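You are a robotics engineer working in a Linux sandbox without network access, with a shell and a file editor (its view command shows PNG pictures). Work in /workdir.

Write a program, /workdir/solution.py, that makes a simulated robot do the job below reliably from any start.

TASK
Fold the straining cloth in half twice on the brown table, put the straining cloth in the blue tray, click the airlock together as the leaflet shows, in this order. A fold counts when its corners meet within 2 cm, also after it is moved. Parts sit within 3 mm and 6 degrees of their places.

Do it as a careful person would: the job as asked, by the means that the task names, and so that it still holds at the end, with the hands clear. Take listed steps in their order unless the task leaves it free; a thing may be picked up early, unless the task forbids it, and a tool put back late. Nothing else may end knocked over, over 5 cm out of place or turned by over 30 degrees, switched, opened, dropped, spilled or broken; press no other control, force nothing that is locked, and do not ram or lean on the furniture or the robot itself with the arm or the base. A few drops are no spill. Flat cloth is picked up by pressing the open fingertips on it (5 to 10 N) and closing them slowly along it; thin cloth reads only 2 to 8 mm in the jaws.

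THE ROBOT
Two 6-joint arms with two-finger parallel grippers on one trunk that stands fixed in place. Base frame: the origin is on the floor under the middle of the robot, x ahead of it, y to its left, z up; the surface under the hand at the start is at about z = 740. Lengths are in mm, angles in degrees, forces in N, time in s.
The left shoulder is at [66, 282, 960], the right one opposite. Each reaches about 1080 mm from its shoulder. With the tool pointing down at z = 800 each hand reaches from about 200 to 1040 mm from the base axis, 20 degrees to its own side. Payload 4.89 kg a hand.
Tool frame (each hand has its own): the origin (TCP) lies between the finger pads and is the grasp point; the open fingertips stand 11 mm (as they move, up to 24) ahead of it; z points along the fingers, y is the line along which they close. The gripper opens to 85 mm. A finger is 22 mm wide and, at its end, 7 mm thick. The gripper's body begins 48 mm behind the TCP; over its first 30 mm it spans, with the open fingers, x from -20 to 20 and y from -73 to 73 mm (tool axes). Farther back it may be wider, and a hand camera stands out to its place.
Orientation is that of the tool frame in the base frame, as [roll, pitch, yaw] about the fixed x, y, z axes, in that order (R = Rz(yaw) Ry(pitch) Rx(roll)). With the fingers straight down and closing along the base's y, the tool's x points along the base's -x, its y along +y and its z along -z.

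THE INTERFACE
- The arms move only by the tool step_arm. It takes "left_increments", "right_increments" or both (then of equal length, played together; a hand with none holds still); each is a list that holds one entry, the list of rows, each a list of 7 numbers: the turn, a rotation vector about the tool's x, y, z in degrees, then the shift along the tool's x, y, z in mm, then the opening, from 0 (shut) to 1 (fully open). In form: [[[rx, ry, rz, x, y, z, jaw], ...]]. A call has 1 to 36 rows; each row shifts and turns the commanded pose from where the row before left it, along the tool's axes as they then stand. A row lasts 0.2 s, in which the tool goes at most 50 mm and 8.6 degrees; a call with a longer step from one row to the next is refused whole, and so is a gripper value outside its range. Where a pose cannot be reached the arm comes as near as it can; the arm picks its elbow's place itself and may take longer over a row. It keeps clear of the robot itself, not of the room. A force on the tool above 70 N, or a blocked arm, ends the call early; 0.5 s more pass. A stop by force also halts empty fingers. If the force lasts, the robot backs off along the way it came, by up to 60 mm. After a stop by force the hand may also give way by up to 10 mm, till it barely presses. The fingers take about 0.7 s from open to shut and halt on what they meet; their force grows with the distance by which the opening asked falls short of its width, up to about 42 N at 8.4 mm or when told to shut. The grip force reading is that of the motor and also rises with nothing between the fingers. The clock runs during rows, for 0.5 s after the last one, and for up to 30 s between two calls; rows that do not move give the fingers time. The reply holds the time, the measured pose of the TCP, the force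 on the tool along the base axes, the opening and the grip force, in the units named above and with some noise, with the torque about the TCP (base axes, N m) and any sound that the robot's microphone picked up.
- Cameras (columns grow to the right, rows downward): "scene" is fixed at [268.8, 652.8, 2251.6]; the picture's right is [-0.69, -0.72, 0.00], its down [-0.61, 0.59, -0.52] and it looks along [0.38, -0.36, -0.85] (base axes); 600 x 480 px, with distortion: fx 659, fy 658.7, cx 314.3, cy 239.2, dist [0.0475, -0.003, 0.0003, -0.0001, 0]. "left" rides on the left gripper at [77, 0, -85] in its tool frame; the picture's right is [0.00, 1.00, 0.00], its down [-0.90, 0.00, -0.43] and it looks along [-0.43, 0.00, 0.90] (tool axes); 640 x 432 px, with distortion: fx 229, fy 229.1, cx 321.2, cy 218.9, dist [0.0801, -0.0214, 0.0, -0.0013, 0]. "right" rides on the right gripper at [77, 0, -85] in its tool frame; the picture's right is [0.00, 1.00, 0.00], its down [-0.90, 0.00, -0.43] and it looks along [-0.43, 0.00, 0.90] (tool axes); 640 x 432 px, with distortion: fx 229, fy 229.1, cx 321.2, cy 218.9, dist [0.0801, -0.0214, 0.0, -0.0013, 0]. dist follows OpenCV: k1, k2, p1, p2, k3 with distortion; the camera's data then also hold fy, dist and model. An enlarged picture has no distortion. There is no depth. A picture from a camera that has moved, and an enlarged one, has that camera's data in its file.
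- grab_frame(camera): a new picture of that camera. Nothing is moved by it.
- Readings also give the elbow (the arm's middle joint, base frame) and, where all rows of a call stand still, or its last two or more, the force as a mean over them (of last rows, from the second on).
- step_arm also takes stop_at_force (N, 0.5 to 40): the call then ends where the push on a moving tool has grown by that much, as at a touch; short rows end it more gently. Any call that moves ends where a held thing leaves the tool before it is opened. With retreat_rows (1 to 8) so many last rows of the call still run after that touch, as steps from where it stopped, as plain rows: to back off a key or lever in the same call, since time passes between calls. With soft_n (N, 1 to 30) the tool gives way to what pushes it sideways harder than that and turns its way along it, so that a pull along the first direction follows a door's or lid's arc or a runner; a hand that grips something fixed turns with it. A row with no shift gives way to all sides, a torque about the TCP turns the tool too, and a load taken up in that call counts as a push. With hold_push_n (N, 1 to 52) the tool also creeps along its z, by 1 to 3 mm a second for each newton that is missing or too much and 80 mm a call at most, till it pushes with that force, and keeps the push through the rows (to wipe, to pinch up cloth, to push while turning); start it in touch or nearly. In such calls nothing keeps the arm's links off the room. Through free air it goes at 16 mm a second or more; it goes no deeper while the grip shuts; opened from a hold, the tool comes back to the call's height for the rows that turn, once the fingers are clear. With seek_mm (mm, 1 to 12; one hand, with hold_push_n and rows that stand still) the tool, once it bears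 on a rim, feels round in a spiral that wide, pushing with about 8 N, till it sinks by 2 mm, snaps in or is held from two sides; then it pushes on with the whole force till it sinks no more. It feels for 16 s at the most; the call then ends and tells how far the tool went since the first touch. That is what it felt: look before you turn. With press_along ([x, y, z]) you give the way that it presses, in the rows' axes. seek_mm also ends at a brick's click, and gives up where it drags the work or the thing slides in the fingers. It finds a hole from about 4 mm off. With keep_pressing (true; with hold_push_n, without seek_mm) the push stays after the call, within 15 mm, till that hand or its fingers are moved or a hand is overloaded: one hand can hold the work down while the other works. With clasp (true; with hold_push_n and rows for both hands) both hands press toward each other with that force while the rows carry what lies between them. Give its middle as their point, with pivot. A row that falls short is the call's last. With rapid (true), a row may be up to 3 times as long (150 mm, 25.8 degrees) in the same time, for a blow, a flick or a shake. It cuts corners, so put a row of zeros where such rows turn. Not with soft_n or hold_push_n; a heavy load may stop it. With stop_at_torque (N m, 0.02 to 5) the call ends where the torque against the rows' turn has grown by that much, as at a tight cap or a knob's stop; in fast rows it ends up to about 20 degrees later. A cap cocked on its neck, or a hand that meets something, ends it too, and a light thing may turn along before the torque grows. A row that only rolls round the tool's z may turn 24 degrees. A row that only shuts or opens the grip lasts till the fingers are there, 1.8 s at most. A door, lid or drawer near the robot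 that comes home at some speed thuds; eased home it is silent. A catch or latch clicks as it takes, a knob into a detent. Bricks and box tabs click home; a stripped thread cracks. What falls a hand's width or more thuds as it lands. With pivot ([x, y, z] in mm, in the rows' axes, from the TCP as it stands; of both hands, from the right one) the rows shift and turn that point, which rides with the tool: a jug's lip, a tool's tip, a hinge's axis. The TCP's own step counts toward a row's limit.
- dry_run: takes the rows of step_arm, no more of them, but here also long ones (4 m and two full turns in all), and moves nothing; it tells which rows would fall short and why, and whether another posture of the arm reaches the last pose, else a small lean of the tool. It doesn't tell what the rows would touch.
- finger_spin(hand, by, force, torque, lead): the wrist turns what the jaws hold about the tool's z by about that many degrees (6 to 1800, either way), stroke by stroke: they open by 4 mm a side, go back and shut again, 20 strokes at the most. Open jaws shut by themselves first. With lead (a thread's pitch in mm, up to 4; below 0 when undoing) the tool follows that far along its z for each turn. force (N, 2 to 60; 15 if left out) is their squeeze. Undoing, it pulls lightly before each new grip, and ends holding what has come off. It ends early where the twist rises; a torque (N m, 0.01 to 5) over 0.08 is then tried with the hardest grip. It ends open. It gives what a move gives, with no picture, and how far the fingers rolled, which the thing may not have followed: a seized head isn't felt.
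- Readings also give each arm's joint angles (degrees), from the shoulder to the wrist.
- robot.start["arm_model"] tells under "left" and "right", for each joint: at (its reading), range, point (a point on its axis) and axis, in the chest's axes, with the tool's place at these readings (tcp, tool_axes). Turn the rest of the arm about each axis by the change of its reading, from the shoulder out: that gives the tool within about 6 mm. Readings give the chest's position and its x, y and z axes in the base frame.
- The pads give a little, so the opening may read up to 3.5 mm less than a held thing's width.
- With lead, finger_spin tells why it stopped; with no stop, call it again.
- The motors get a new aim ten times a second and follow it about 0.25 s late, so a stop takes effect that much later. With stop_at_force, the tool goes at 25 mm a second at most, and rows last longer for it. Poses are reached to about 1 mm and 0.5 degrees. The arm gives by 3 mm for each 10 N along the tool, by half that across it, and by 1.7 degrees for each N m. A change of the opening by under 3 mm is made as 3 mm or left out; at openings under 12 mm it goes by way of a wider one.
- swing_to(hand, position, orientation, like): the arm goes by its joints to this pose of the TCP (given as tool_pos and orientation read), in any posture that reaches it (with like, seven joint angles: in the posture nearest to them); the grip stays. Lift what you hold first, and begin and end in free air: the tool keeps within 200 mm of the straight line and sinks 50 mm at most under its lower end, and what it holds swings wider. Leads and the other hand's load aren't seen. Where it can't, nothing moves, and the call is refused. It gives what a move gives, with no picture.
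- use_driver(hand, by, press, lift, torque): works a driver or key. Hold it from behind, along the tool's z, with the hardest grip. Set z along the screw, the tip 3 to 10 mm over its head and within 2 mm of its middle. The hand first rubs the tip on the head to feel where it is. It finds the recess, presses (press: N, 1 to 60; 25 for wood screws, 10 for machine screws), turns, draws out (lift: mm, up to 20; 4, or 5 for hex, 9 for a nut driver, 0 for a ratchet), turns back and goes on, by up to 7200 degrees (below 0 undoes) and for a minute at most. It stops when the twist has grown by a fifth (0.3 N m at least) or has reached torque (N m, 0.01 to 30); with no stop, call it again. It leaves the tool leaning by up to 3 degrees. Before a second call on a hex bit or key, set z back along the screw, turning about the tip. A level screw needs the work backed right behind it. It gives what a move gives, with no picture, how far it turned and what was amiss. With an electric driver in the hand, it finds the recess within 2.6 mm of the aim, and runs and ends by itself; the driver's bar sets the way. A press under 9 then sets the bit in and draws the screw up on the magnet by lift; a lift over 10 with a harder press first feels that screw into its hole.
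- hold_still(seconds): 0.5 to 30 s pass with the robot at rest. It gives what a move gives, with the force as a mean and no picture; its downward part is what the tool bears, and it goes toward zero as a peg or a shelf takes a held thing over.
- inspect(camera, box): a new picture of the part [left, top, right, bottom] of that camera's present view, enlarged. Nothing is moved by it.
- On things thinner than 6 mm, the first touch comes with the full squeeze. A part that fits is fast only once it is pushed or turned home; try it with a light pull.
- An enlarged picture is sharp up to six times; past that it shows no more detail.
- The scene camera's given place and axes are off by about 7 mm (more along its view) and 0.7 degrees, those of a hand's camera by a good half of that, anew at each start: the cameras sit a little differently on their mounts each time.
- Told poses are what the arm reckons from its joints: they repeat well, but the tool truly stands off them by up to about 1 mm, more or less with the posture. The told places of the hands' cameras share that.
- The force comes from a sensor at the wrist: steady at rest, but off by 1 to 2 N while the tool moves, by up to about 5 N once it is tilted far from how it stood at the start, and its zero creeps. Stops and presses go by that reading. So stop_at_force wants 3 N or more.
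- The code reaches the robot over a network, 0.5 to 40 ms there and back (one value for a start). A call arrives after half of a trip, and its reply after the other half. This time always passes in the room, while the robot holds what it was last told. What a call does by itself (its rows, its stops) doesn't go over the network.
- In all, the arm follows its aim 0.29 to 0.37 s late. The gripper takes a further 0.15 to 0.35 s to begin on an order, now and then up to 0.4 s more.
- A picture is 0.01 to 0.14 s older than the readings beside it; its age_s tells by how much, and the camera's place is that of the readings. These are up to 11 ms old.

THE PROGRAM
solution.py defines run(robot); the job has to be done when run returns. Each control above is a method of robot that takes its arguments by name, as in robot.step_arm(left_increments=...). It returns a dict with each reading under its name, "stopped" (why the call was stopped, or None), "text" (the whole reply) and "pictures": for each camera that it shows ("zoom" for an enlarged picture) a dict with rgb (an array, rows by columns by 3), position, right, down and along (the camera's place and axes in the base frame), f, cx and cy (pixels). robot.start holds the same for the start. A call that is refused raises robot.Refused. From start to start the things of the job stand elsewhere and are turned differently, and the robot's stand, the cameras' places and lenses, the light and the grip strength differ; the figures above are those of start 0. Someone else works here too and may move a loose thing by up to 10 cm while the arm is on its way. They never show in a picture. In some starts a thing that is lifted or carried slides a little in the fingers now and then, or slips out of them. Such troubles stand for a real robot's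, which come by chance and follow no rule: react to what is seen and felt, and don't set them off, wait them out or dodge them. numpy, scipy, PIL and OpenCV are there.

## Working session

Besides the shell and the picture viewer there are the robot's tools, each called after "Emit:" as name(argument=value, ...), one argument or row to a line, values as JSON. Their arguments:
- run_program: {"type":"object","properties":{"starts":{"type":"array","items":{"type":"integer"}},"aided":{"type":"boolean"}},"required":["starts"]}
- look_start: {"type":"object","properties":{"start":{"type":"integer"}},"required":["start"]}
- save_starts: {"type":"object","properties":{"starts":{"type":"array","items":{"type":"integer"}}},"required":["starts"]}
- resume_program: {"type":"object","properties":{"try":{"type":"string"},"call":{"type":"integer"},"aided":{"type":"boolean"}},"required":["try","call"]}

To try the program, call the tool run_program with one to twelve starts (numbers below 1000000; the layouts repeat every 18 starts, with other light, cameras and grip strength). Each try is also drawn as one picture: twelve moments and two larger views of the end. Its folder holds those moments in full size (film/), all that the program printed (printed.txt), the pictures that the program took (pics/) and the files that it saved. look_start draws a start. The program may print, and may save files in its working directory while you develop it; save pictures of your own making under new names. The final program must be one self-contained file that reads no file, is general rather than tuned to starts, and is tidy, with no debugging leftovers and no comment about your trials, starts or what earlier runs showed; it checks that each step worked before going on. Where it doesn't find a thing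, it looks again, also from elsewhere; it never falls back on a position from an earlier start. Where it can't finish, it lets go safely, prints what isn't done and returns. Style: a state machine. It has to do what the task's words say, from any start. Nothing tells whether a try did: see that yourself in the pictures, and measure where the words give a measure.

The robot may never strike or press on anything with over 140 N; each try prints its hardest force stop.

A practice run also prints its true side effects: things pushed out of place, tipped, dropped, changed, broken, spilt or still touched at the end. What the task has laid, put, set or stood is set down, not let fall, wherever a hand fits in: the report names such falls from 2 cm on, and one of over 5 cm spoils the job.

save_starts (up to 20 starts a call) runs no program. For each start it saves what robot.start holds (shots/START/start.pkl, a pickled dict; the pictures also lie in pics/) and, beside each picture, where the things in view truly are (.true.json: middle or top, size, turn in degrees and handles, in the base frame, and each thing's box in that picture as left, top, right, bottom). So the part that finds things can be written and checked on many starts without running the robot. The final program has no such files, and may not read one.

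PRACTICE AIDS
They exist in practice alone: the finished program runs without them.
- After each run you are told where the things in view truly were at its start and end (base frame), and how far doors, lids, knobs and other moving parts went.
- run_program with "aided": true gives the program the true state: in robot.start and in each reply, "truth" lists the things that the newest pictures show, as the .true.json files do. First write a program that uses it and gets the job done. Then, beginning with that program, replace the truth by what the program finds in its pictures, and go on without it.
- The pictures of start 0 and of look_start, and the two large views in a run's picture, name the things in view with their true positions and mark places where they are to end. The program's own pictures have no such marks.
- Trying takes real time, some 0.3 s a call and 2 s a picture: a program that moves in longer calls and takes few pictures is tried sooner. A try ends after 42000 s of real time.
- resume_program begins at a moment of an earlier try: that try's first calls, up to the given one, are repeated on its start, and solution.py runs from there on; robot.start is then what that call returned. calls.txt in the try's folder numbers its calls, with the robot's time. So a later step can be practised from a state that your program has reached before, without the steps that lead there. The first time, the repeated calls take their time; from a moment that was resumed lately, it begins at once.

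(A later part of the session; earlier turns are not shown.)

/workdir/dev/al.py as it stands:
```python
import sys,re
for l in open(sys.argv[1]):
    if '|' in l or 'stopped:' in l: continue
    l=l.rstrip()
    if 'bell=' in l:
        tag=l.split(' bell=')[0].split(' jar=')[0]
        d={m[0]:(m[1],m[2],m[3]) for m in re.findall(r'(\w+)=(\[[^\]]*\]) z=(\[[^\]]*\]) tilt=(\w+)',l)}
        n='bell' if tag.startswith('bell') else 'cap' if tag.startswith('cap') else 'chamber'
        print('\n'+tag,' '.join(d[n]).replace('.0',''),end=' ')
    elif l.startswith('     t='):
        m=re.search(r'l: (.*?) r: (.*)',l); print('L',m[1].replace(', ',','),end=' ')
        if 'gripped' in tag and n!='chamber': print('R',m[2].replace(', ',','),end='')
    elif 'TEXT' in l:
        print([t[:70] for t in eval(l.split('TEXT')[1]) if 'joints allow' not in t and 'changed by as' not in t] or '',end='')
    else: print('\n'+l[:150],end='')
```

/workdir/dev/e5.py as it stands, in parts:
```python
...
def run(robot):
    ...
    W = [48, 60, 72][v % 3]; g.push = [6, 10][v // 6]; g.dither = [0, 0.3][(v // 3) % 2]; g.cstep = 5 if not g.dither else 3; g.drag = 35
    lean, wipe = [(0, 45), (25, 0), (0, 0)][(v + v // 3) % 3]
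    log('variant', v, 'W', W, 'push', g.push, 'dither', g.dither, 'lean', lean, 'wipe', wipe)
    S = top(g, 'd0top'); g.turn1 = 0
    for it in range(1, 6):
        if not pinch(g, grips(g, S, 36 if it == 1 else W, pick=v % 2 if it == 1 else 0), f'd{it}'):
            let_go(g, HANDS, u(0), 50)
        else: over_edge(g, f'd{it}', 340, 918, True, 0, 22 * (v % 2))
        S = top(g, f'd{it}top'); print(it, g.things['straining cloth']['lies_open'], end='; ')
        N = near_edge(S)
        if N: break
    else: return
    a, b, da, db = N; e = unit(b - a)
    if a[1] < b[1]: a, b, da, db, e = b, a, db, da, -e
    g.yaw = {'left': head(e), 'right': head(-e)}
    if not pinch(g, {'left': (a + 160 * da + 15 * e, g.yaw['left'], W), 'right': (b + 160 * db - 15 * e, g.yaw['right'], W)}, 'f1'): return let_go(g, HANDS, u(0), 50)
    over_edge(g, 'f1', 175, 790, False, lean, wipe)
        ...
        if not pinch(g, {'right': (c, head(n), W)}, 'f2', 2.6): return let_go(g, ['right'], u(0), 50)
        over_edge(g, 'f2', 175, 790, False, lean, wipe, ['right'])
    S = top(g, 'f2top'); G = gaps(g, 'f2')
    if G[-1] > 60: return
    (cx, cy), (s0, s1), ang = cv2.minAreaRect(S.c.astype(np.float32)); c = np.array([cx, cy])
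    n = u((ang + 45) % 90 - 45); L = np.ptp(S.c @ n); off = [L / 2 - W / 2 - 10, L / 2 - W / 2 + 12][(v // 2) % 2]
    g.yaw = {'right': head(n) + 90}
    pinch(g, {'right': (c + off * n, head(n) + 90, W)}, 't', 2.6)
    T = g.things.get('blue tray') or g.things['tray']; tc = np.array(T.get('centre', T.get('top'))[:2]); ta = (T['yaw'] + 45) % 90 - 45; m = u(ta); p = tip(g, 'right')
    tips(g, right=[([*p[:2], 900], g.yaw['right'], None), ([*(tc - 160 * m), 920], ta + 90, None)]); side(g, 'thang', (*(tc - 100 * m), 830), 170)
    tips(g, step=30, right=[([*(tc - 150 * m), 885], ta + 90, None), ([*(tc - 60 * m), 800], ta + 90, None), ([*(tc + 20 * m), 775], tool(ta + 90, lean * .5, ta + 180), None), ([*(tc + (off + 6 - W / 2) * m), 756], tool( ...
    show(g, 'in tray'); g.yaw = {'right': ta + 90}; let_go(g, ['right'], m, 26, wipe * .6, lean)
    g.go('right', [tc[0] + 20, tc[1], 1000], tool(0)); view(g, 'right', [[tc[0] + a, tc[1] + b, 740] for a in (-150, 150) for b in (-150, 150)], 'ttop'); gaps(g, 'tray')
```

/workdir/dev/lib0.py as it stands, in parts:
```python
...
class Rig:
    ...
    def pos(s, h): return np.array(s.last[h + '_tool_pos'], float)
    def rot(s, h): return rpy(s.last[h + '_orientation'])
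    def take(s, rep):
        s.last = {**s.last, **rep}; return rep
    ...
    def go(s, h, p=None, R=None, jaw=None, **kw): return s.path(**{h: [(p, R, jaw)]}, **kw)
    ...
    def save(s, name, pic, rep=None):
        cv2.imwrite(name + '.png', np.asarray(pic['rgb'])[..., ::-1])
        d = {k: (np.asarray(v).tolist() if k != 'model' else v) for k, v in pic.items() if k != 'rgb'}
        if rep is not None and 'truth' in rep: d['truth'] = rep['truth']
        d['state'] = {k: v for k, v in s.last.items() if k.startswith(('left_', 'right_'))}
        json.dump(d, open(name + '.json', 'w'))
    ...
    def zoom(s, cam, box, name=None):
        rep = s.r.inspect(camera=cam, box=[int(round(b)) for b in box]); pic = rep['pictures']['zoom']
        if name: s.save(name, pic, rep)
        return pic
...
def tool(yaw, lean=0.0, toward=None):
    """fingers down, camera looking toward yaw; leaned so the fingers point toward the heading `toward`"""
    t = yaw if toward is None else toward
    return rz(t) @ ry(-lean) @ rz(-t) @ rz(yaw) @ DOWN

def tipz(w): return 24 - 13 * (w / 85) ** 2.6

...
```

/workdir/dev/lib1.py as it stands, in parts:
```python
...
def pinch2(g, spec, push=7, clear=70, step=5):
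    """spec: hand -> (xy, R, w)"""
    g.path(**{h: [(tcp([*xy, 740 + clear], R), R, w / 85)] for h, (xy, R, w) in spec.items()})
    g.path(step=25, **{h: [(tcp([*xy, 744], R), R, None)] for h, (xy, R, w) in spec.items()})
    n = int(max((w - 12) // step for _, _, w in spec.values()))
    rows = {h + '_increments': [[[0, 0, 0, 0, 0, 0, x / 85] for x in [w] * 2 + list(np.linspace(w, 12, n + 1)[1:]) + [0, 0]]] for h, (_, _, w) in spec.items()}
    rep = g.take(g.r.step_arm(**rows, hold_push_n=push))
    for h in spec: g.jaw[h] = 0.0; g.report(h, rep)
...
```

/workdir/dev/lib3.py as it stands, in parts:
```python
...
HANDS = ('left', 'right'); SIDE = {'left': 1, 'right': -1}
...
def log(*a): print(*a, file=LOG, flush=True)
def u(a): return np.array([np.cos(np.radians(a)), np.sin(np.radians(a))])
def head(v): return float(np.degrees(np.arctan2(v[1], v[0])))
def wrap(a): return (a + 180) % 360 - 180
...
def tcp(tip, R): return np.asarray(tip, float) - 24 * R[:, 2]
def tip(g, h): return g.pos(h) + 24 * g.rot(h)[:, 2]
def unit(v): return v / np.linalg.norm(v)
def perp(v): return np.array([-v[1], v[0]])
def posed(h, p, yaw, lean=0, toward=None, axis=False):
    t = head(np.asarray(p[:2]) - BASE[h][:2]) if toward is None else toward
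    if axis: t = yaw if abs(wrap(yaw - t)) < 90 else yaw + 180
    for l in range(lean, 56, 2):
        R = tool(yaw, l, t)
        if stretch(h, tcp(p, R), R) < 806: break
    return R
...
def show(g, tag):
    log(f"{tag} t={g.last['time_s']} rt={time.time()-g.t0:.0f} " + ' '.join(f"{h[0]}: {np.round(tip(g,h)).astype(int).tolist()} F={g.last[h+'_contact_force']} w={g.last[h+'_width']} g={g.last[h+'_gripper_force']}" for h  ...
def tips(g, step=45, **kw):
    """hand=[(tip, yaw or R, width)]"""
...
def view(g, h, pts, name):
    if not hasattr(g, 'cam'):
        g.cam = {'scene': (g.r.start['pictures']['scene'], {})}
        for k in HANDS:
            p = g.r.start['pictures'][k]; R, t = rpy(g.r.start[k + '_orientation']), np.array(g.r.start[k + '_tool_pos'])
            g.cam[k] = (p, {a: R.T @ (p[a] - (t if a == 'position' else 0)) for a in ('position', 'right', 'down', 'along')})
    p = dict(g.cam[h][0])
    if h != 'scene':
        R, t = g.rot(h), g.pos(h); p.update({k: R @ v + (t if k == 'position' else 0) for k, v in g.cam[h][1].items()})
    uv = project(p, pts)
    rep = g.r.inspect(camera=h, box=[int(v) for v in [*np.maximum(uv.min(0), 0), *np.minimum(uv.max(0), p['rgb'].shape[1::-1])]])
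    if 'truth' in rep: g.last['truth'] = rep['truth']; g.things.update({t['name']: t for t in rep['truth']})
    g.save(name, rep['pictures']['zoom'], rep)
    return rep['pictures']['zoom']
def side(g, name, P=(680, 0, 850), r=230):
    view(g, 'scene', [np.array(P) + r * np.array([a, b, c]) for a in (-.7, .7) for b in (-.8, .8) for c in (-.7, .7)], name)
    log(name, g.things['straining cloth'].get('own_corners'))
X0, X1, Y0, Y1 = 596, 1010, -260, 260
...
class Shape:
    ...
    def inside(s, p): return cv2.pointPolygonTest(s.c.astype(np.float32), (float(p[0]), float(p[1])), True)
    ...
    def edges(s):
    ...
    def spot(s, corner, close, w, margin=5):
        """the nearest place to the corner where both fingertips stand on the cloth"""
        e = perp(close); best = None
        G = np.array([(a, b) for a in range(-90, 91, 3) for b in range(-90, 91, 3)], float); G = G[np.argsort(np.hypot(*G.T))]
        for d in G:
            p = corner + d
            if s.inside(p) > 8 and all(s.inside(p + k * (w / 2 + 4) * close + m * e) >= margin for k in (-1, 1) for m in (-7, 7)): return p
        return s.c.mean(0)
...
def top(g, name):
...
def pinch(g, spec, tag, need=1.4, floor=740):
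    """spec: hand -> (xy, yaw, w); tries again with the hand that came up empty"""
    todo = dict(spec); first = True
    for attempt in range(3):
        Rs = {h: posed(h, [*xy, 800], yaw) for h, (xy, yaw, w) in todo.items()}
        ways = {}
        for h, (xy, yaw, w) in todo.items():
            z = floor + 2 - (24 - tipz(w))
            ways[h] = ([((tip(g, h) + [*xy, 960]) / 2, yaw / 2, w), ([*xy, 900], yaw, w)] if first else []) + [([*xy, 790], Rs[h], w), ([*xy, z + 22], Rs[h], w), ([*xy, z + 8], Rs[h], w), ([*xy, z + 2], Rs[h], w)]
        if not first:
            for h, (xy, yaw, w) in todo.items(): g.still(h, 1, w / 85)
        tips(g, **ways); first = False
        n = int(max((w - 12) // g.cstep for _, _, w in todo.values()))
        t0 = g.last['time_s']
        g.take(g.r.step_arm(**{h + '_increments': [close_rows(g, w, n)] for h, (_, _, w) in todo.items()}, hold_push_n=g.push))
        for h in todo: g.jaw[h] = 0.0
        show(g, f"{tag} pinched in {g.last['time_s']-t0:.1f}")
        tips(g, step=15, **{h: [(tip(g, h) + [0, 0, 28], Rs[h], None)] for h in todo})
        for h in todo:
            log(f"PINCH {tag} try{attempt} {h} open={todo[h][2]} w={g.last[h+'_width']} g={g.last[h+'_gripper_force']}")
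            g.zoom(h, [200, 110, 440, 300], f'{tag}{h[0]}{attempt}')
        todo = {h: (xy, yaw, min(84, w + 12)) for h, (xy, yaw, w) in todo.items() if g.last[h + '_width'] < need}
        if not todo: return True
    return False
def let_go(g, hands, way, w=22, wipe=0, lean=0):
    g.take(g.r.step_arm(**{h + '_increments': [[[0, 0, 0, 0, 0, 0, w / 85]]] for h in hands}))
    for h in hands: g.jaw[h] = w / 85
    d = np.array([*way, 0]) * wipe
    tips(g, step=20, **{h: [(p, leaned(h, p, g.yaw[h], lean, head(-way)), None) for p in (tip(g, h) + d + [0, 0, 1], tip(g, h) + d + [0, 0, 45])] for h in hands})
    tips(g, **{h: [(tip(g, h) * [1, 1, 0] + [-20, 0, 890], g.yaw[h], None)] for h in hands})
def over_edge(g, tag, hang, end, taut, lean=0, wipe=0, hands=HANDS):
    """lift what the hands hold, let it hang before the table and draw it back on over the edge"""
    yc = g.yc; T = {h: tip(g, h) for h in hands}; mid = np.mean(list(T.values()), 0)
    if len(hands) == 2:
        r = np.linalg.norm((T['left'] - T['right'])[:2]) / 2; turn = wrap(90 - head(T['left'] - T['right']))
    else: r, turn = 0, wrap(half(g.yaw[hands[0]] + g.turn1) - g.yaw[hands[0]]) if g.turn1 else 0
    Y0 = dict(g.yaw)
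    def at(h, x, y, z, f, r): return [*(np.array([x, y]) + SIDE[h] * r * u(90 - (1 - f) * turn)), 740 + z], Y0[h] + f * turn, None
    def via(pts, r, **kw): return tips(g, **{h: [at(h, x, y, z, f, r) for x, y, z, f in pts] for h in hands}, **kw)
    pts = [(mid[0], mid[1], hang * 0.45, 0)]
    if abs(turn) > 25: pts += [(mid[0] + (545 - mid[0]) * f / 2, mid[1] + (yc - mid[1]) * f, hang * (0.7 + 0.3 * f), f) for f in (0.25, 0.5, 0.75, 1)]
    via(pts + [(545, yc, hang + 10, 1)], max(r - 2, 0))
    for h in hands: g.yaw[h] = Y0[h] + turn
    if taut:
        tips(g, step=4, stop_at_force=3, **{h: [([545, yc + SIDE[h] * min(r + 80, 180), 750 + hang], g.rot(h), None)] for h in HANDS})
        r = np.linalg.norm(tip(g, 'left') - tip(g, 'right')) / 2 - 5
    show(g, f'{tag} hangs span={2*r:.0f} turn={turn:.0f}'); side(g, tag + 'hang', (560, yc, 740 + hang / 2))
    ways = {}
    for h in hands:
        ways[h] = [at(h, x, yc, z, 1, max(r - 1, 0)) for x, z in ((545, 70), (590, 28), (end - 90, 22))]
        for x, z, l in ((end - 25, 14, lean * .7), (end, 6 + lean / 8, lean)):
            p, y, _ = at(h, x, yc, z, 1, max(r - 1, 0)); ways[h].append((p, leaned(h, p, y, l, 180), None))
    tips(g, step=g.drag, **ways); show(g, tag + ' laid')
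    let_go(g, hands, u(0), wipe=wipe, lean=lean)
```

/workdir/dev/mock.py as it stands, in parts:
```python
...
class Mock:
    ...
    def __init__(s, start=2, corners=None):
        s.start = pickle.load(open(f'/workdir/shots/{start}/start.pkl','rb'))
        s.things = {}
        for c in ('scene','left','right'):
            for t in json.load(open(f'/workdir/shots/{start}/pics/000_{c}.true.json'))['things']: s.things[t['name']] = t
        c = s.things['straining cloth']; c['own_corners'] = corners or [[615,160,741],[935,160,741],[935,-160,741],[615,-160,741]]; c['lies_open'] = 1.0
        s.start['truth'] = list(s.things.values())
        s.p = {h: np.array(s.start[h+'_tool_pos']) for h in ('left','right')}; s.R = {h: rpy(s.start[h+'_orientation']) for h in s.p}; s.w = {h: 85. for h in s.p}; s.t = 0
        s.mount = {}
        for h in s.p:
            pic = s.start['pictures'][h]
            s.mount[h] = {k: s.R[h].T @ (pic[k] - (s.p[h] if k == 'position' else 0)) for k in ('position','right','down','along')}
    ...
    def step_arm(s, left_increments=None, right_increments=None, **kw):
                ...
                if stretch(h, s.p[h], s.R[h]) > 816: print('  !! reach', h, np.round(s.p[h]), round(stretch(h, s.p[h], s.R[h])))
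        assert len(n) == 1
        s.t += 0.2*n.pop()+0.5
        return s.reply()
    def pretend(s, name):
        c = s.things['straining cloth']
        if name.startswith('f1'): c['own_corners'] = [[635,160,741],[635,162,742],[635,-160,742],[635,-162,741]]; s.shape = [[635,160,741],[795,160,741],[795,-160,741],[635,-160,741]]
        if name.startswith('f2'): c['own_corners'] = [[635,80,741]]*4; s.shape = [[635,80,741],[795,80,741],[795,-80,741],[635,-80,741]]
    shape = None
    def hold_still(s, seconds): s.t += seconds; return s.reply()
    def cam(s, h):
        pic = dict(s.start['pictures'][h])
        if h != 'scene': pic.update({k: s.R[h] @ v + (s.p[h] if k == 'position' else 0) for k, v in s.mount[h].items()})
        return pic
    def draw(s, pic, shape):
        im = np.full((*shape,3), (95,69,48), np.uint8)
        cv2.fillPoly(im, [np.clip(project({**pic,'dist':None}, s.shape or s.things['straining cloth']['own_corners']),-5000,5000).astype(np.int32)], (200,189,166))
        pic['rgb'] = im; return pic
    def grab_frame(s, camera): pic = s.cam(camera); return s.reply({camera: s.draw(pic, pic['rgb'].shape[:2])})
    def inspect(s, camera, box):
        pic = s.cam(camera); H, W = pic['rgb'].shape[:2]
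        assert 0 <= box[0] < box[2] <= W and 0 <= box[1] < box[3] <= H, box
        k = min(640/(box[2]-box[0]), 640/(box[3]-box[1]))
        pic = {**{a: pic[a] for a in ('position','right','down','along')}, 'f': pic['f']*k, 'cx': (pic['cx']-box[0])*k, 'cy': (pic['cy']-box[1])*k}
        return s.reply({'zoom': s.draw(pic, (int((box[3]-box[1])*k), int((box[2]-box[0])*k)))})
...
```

View /workdir/dev/m.png

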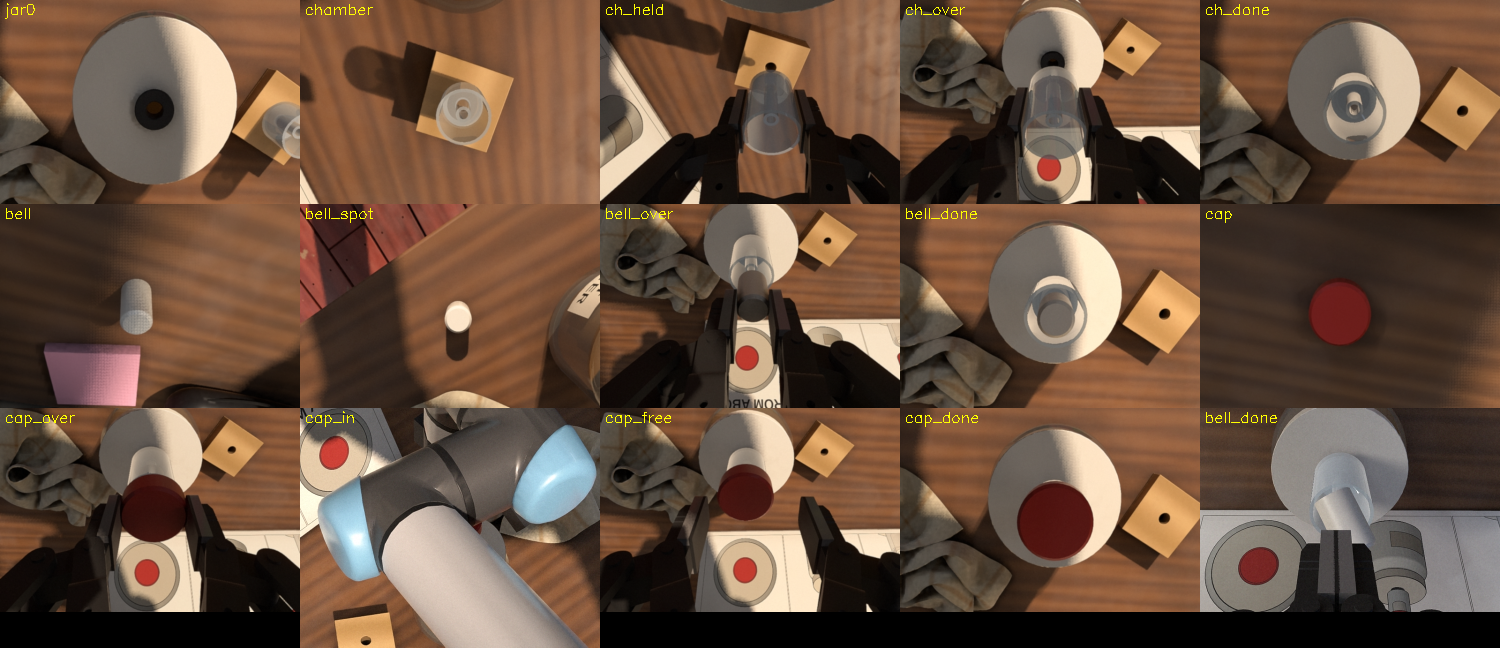

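```bash
cd /workdir; python3 dev/al.py runs/008_start9/log.txt | tail -3 | cut -c1-200; cat > dev/e6.py <<'E'
SZ = 334
def K(g): return np.array(g.things['straining cloth']['own_corners'], float)
def gaps(g, tag):
    k = K(g); D = np.linalg.norm(k[:, None] - k[None], axis=2)
    out = np.round(np.sort(D[np.triu_indices(4, 1)])).astype(int).tolist(); log(tag, 'GAPS', out, 'top', g.things['straining cloth']['top_z']); print(tag, out[:2] if tag[:2] == 'f1' else out[-1], end=' '); return out
def nip(g, spec, tag, via=True, floor=740):
    """spec: hand -> (xy, R, w)"""
    ways = {}
    for h, (xy, R, w) in spec.items():
        z = floor + 1 - (24 - tipz(w)) + 11 * np.sqrt(1 - R[2, 2] ** 2); yaw = g.yaw[h]
        ways[h] = ([((tip(g, h) + [*xy, 960]) / 2, yaw / 2, w)] if via else []) + [([*xy, 900], R, w), ([*xy, 790], R, w), ([*xy, z + 22], R, w), ([*xy, z + 8], R, w), ([*xy, z + 1.5], R, w)]
    tips(g, **ways)
    for h, (xy, R, w) in spec.items():
        ws = [w] * 2 + list(np.linspace(w, 12, int((w - 12) // 5) + 1)[1:]) + [0] * 4
        g.take(g.r.step_arm(**{h + '_increments': [[[0, 0, 0, 0, 0, 0, float(x) / 85] for x in ws]]}, hold_push_n=g.push, press_along=[float(v) for v in R.T @ [0, 0, -1]])); g.jaw[h] = 0.0
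    show(g, tag + ' pinched')
    tips(g, step=15, **{h: [(tip(g, h) + [0, 0, 28], s[1], None)] for h, s in spec.items()})
    for h in spec:
        log(f"PINCH {tag} {h} open={spec[h][2]} w={g.last[h+'_width']} g={g.last[h+'_gripper_force']}")
        rep = g.r.inspect(camera=h, box=[200, 90, 440, 280]); g.save(f'{tag}{h[0]}', rep['pictures']['zoom'], rep); g.things.update({t['name']: t for t in rep['truth']})
    log('   corners', K(g).astype(int).tolist())
    return all(g.last[h + '_width'] > 1.3 for h in spec)
def unnip(g, hands, out, w, shift, tag):
    rows = {}
    for h in hands:
        R = g.rot(h); ws = np.r_[0, np.arange(12, w + 13, 4), w + 12, w + 12]; d = np.diff(np.r_[0, ws])
        rows[h + '_increments'] = [[[0, 0, 0, *(float(v) for v in R.T @ np.array([*out, 0]) * (shift * dk / 2 + 0.12 * (-1) ** k)), float(x) / 85] for k, (x, dk) in enumerate(zip(ws, d))]]; g.jaw[h] = ws[-1] / 85
    g.take(g.r.step_arm(**rows, hold_push_n=g.open_push)); show(g, tag + ' opened')
    for h in hands: g.zoom(h, [160, 60, 480, 280], f'{tag}o{h[0]}')
    tips(g, step=20, **{h: [(tip(g, h) + [0, 0, 40], g.rot(h), None)] for h in hands})
    tips(g, **{h: [(tip(g, h) * [1, 1, 0] + [0, SIDE[h] * 20, 900], g.rot(h), None)] for h in hands})
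def hang(g, tag, height, taut=False):
    yc = g.yc; T = {h: tip(g, h) for h in HANDS}; mid = (T['left'] + T['right']) / 2
    r = np.linalg.norm((T['left'] - T['right'])[:2]) / 2; turn = wrap(90 - head(T['left'] - T['right'])); Y0 = dict(g.yaw)
    def at(h, x, y, z, f):
        p = [*(np.array([x, y]) + SIDE[h] * r * u(90 - (1 - f) * turn)), 740 + z]
        return p, (tool(Y0[h] + f * turn, g.lean[h] * (1 - f)) if g.lean[h] else Y0[h] + f * turn), None
    pts = [(mid[0], mid[1] * .7 + yc * .3, height * 0.45, 0)]
    if abs(turn) > 25: pts += [(mid[0] + (545 - mid[0]) * f / 2, mid[1] * .7 + yc * .3 + (yc - mid[1]) * .7 * f, height * (0.7 + 0.3 * f), f) for f in (0.25, 0.5, 0.75, 1)]
    tips(g, **{h: [at(h, *p) for p in pts + [(545, yc, height + 10, 1)]] for h in HANDS})
    for h in HANDS: g.yaw[h] = Y0[h] + turn; g.lean[h] = 0
    if taut:
        tips(g, step=4, stop_at_force=3, **{h: [([545, yc + SIDE[h] * min(r + 80, 180), 750 + height], g.rot(h), None)] for h in HANDS})
        r = np.linalg.norm(tip(g, 'left') - tip(g, 'right')) / 2 - 5
    show(g, f'{tag} hangs span={2*r:.0f} turn={turn:.0f}'); side(g, tag + 'hang', (560, yc, 740 + height / 2))
    return r
def both(g, r, pts, **kw): return tips(g, **{h: [([x, g.yc + SIDE[h] * r, 740 + z], g.yaw[h], None) for x, z in pts] for h in HANDS}, **kw)
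def drape(g, tag, m, w, inset, held):
    r = hang(g, tag, SZ - m + 45); end = 632 + SZ - m; R = SZ / 2 - m; c = end - R
    both(g, r, [(545, 70), (590, 28), (end - 60, 22), (end, 14)], step=35)
    both(g, r, [(c + R * np.cos(a), max(20, g.arc * R * np.sin(a))) for a in np.radians([35, 60, 90, 115])], step=22)
    for h in HANDS: view(g, h, [[x, g.yc + SIDE[h] * r + y, 740] for x in (590, 760) for y in (-70, 70)], f'{tag}b{h[0]}')
    k = K(g); low = k[[i for i in range(4) if i not in held]]; log('   lower corners', low.astype(int).tolist(), 'upper', k[held].astype(int).tolist())
    if r > 100:
        low = low[np.argsort(-low[:, 1])][:, :2]; e = unit(low[0] - low[1]); n = -perp(e); mid = low.mean(0)
    else: e, n = u(90), u(0); mid = low[:, :2].mean(0) - (r + inset) * e
    mid = mid + n * (m if g.shift else m - w / 2)
    P = {h: mid + SIDE[h] * r * e for h in HANDS}
    tips(g, step=12, **{h: [([*(P[h] + a * n), 740 + z], g.yaw[h], None) for a, z in ((14 - g.over, 48), (-g.over, 22), (0, 7 if r > 100 else 9))] for h in HANDS})
    for h in HANDS: g.zoom(h, [160, 60, 480, 280], f'{tag}p{h[0]}')
    unnip(g, HANDS, -n, w, g.shift, tag)
def run(robot):
    g = Rig(robot); g.t0 = time.time(); g.things = {t['name']: t for t in robot.start['truth']}
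    st = int(os.getcwd().split('start')[-1].split('_')[0]); v = (st // 18) % 12
    g.yc = 15 if st % 18 == 2 else -10; g.push = 7; g.lean = {h: 0 for h in HANDS}
    flap, W, g.shift, g.over, g.open_push, g.arc = [(14, 48, 1, 8, 6, .85), (14, 48, 0, 8, 6, .85), (14, 48, 1, 0, 3, .85), (14, 36, 1, 8, 6, .85), (26, 48, 1, 18, 6, .85), (26, 36, 1, 18, 10, .85),
        (26, 40, 0, 18, 4, .6), (6, 44, 1, 5, 6, .85), (-8, 52, 1, 0, 6, .85), (14, 44, 1, 8, 12, .6), (38, 40, 1, 25, 6, .9), (14, 60, 1, 8, 6, .85)][v]
    log('variant', v, flap, W, g.shift, g.over, g.open_push, g.arc); m = flap + W; inset = 18
    S = top(g, 'd0top'); done = False
    for it in range(1, 5):
        k = K(g)[:, :2]; pair = None
        if it > 1:
            for i in range(4):
                a, b = k[i], k[(i + 1) % 4]; n = perp(unit(b - a)); n = n * np.sign((S.c.mean(0) - a) @ n)
                if np.linalg.norm(a - b) > 318 and n[0] > 0.3 and max(abs(S.inside(a)), abs(S.inside(b))) < 14 and K(g)[[i, (i + 1) % 4], 2].max() < 748 and (it > 2 or v % 2): pair = [i, (i + 1) % 4]; break
        if pair:
            if a[1] < b[1]: a, b = b, a
            e = unit(b - a); g.yaw = {'left': head(e), 'right': head(-e)}
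            if nip(g, {h: (p + n * (flap + W / 2) + SIDE[h] * inset * e, posed(h, [*p, 800], g.yaw[h]), W) for h, p in (('left', a), ('right', b))}, f'f1n{it}'):
                drape(g, f'f1_{it}', m, W, inset, pair); S = top(g, f'f1_{it}top'); done = gaps(g, 'f1')[1] < 36
                if done or it > 2: break
                continue
            let_go(g, HANDS, u(0), 50); flap, W = 14, 48; m = 62
        else:
            E = sorted(S.edges(), key=lambda e: -(e[0] + 45 * (perp(unit(S.c[e[2]] - S.c[e[1]]))[0])))
            a, b = (np.array([773., 53]), S.c[np.argmin(S.c[:, 1])]) if it == 1 else (S.c[E[0][1]], S.c[E[0][2]])
            if (a - b)[1] < 0: a, b = b, a
            n = -perp(unit(a - b)); g.yaw = {h: head(n) + 90 * -SIDE[h] for h in HANDS}; w = 36 if it == 1 else 48
            spec = {h: S.spot(p, n, w) for h, p in (('left', a), ('right', b))}
            if nip(g, {h: (p, posed(h, [*p, 800], g.yaw[h]), w) for h, p in spec.items()}, f'd{it}'):
                r = hang(g, f'd{it}', 340, True); both(g, r, [(545, 70), (590, 28), (828, 22), (893, 14), (918, 6)], step=35); let_go(g, HANDS, u(0), wipe=22)
            else: let_go(g, HANDS, u(0), 50)
        S = top(g, f'd{it}top')
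    if not done: return
    k = K(g)[:, :2]; o = np.argsort(k[:, 1]); a, b = k[o[:2]].mean(0), k[o[2:]].mean(0); n = unit(b - a); e = -perp(n)
    width = np.percentile((S.c[(S.c - a) @ n < 90] - a) @ e, 97); log('strip width', width); width = min(width, 178)
    P = {'left': a + n * (flap + W / 2) + inset * e, 'right': a + n * (flap + W / 2) + (width - inset - 8) * e}
    g.yaw = {'left': head(e), 'right': head(e) + 180}
    tips(g, left=[([600, 60, 930], g.yaw['left'], W)], right=[([760, -230, 980], 90, W), ([*(P['right'] + [20, -60]), 930], g.yaw['right'], W)])
    for lean in (0, 8, 16, 24):
        Rs = {'left': tool(g.yaw['left'], lean), 'right': tool(g.yaw['right'])}
        text = robot.dry_run(**{h + '_increments': long_rows(g, h, [(tcp([*P[h], z], Rs[h]), Rs[h]) for z in (900, 740)]) for h in HANDS})['text']; log('dry', lean, text[:160])
        if 'every row' in text: break
    g.lean['left'] = lean
    if not nip(g, {h: (P[h], Rs[h], W) for h in HANDS}, 'f2n', False): return let_go(g, HANDS, u(0), 50)
    drape(g, 'f2', m, W, inset, list(o[:2])); S = top(g, 'f2top')
    if gaps(g, 'f2')[-1] > 70: return
    (cx, cy), (s0, s1), ang = cv2.minAreaRect(S.c.astype(np.float32)); c = np.array([cx, cy]); ang = (ang + 45) % 90 - 45; kind = v % 3
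    n = u(ang - 90 * (kind == 2)); far = ((S.c - c) @ n)[abs((S.c - c) @ perp(n)) < 20].max(); w = 56; off = far + [8, -12, 8][kind] - w / 2
    g.yaw = {'right': head(n) + 90}; log('transfer', kind, s0, s1, ang)
    nip(g, {'right': (c + off * n, tool(g.yaw['right']), w)}, 't')
    T = g.things.get('blue tray') or g.things['tray']; tc = np.array(T.get('centre', T.get('top'))[:2]); ta = (T['yaw'] + 45) % 90 - 45 - 90 * (kind == 2); n = u(ta); p = tip(g, 'right'); y = ta + 90
    if kind < 2:
        tips(g, step=30, right=[([*(p[:2] - 50 * n), 850], g.yaw['right'], None), ([*(p[:2] - 60 * n), 930], g.yaw['right'], None), ([*(tc - 150 * n), 930], y, None)]); side(g, 'thang', (*(tc - 100 * n), 830), 170)
        tips(g, step=25, right=[([*(tc - 140 * n), 840], y, None), ([*(tc - 90 * n), 795], y, None)])
    else: tips(g, step=20, right=[([*(p[:2] + 20 * n), 790], g.yaw['right'], None), ([*(tc - 110 * n), 795], y, None)]); side(g, 'thang', (*(tc - 100 * n), 800), 170)
    tips(g, step=20, right=[([*(tc + 10 * n), 780], y, None), ([*(tc + 48 * n), 765], y, None), ([*(tc + 44 * n), 755], y, None)])
    unnip(g, ['right'], n, w - 14, 1, 't'); g.yaw = {'right': y}
    g.go('right', [tc[0] + 20, tc[1], 1000], tool(0)); view(g, 'right', [[tc[0] + a, tc[1] + b, 740] for a in (-150, 150) for b in (-150, 150)], 'ttop'); gaps(g, 'tray'); log(K(g).tolist())
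def long_rows(g, h, ways):
    p, R = g.pos(h), g.rot(h); out = []
    for p1, R1 in ways:
        out.append([float(v) for v in (*np.degrees(Rot.from_matrix(R.T @ R1).as_rotvec()), *(R.T @ (np.asarray(p1) - p)), 0.5)]); p, R = np.asarray(p1, float), R1
    return [out]
E
python3 - <<'E'
s=open('/workdir/dev/mock.py').read()
if 'dry_run' not in s:
    s=s.replace("    shape = None\n","    shape = None\n    def dry_run(s, **kw): json.dumps(kw); return {'text': 'every row is in reach'}\n")
s=s.replace("[[615,160,741],[935,160,741],[935,-160,741],[615,-160,741]]","[[615,165,741],[935,165,741],[935,-165,741],[615,-165,741]]")
open('/workdir/dev/mock.py','w').write(s)
E
cat dev/lib0.py dev/lib3.py dev/e6.py > solution.py; python3 dev/mock.py 2 20 38 2>&1 | uniq | tail -20; cut -c1-150 /tmp/mock/x_start20/log.txt | tail -28
```

```text
cap poke [731, 147, 924] [916, 932] 0 L [731,147,931] F=[0.2,0.3,1.7] w=0.0 g=36.7 
cap pushed [731, 147, 924] [916, 932] 0 L [732,147,929] F=[-3.2,0.9,29.0] w=0.0 g=37.1 ['heard: snap']
cap done [731, 147, 922] [914, 930] 0 L [776,147,986] F=[-0.2,0.0,0.2] w=85.2 g=0.0 
f1 [2, 2] Traceback (most recent call last):
  File "/workdir/dev/mock.py", line 65, in <module>
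    ns = {'__name__':'solution'}; exec(compile(open('/workdir/solution.py').read(),'solution.py','exec'), ns); ns['run'](Mock(st % 18))
                                                                                                               ~~~~~~~~~^^^^^^^^^^^^^^^
  File "solution.py", line 401, in run
    tips(g, left=[([600, 60, 930], g.yaw['left'], W)], right=[([760, -230, 980], 90, W), ([*(P['right'] + [20, -60]), 930], g.yaw['right'], W)])
    ~~~~^^^^^^^^^^^^^^^^^^^^^^^^^^^^^^^^^^^^^^^^^^^^^^^^^^^^^^^^^^^^^^^^^^^^^^^^^^^^^^^^^^^^^^^^^^^^^^^^^^^^^^^^^^^^^^^^^^^^^^^^^^^^^^^^^^^^^^^^
  File "solution.py", line 161, in tips
    rep = g.path(step=step, **ways, **kw)
  File "solution.py", line 44, in path
    rep = s.take(s.r.step_arm(**{h + '_increments': [r[a:a + 36]] for h, r in rows.items()}, **kw))
                 ~~~~~~~~~~~~^^^^^^^^^^^^^^^^^^^^^^^^^^^^^^^^^^^^^^^^^^^^^^^^^^^^^^^^^^^^^^^^^^^^^
  File "/workdir/dev/mock.py", line 37, in step_arm
    assert len(n) == 1
           ^^^^^^^^^^^
AssertionErrorcut: /tmp/mock/x_start20/log.txt: No such file or directory
```

```bash
cd /workdir; python3 - <<'E'
s=open('dev/e6.py').read()
s=s.replace("tips(g, left=[([600, 60, 930], g.yaw['left'], W)], right","tips(g, left=[([620, 200, 960], g.yaw['left'], W), ([600, 60, 930], g.yaw['left'], W)], right")
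s=s.replace("""        g.take(g.r.step_arm(**{h + '_increments': [[[0, 0, 0, 0, 0, 0, float(x) / 85] for x in ws]]}, hold_push_n=g.push, press_along=[float(v) for v in R.T @ [0, 0, -1]])); g.jaw[h] = 0.0
""","""        kw = {h + '_increments': [[[0, 0, 0, 0, 0, 0, float(x) / 85] for x in ws]], 'hold_push_n': g.push}; g.jaw[h] = 0.0
        try: g.take(g.r.step_arm(**kw, **({'press_along': [float(v) for v in R.T @ [0, 0, -1]]} if R[2, 2] > -0.995 else {})))
        except g.r.Refused as e: log('refused', e); g.take(g.r.step_arm(**kw))
""")
open('dev/e6.py','w').write(s)
E
cat dev/lib0.py dev/lib3.py dev/e6.py > solution.py; python3 dev/mock.py 2 20 38 2>&1 | uniq | tail -20; cut -c1-150 /tmp/mock/x_start20/log.txt | tail -22
```

```text
f1 [2, 2] f2 0 tray 0 f1 [2, 2] f2 0 tray 0 f1 [2, 2] f2 0 tray 0 
f1 GAPS [2, 2, 320, 322, 322, 324] top 806.0
strip width 160.0
dry 0 every row is in reach
f2n pinched t=79.2 rt=0 l: [653, -123, 740] F=[0, 0, 0] w=3.0 g=0 r: [769, -123, 740] F=[0, 0, 0] w=3.0 g=0
PINCH f2n left open=48 w=3.0 g=0
PINCH f2n right open=48 w=3.0 g=0
   corners [[635, 160, 741], [635, 162, 742], [635, -160, 742], [635, -162, 741]]
f2 hangs span=116 turn=-90 t=84.0 rt=0 l: [545, 73, 1067] F=[0, 0, 0] w=3.0 g=0 r: [545, -43, 1067] F=[0, 0, 0] w=3.0 g=0
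f2hang [[635, 160, 741], [635, 162, 742], [635, -160, 742], [635, -162, 741]]
   lower corners [[635, 160, 741], [635, 162, 742]] upper [[635, -162, 741], [635, -160, 742]]
f2 opened t=98.2 rt=0 l: [673, 143, 749] F=[0, 0, 0] w=60.0 g=0 r: [673, 27, 749] F=[0, 0, 0] w=60.0 g=0
f2top [[635, 80, 741], [635, 80, 741], [635, 80, 741], [635, 80, 741]] open 1.0 top 806.0 area 0.25
   sides [0, 0, 0, 0] diag [0, 0] corners [([794, 79], 86), ([635, 79], 86), ([635, -80], 86), ([793, -80], 86)]
f2 GAPS [0, 0, 0, 0, 0, 0] top 806.0
transfer 1 161.0 161.0 0.0
t pinched t=110.5 rt=1 l: [640, 330, 986] F=[0, 0, 0] w=85.0 g=0 r: [755, 0, 738] F=[0, 0, 0] w=3.0 g=0
PINCH t right open=56 w=3.0 g=0
   corners [[635, 80, 741], [635, 80, 741], [635, 80, 741], [635, 80, 741]]
thang [[635, 80, 741], [635, 80, 741], [635, 80, 741], [635, 80, 741]]
t opened t=123.4 rt=1 l: [640, 330, 986] F=[0, 0, 0] w=85.0 g=0 r: [840, -311, 755] F=[0, 0, 0] w=54.0 g=0
tray GAPS [0, 0, 0, 0, 0, 0] top 806.0
[[635.0, 80.0, 741.0], [635.0, 80.0, 741.0], [635.0, 80.0, 741.0], [635.0, 80.0, 741.0]]
```

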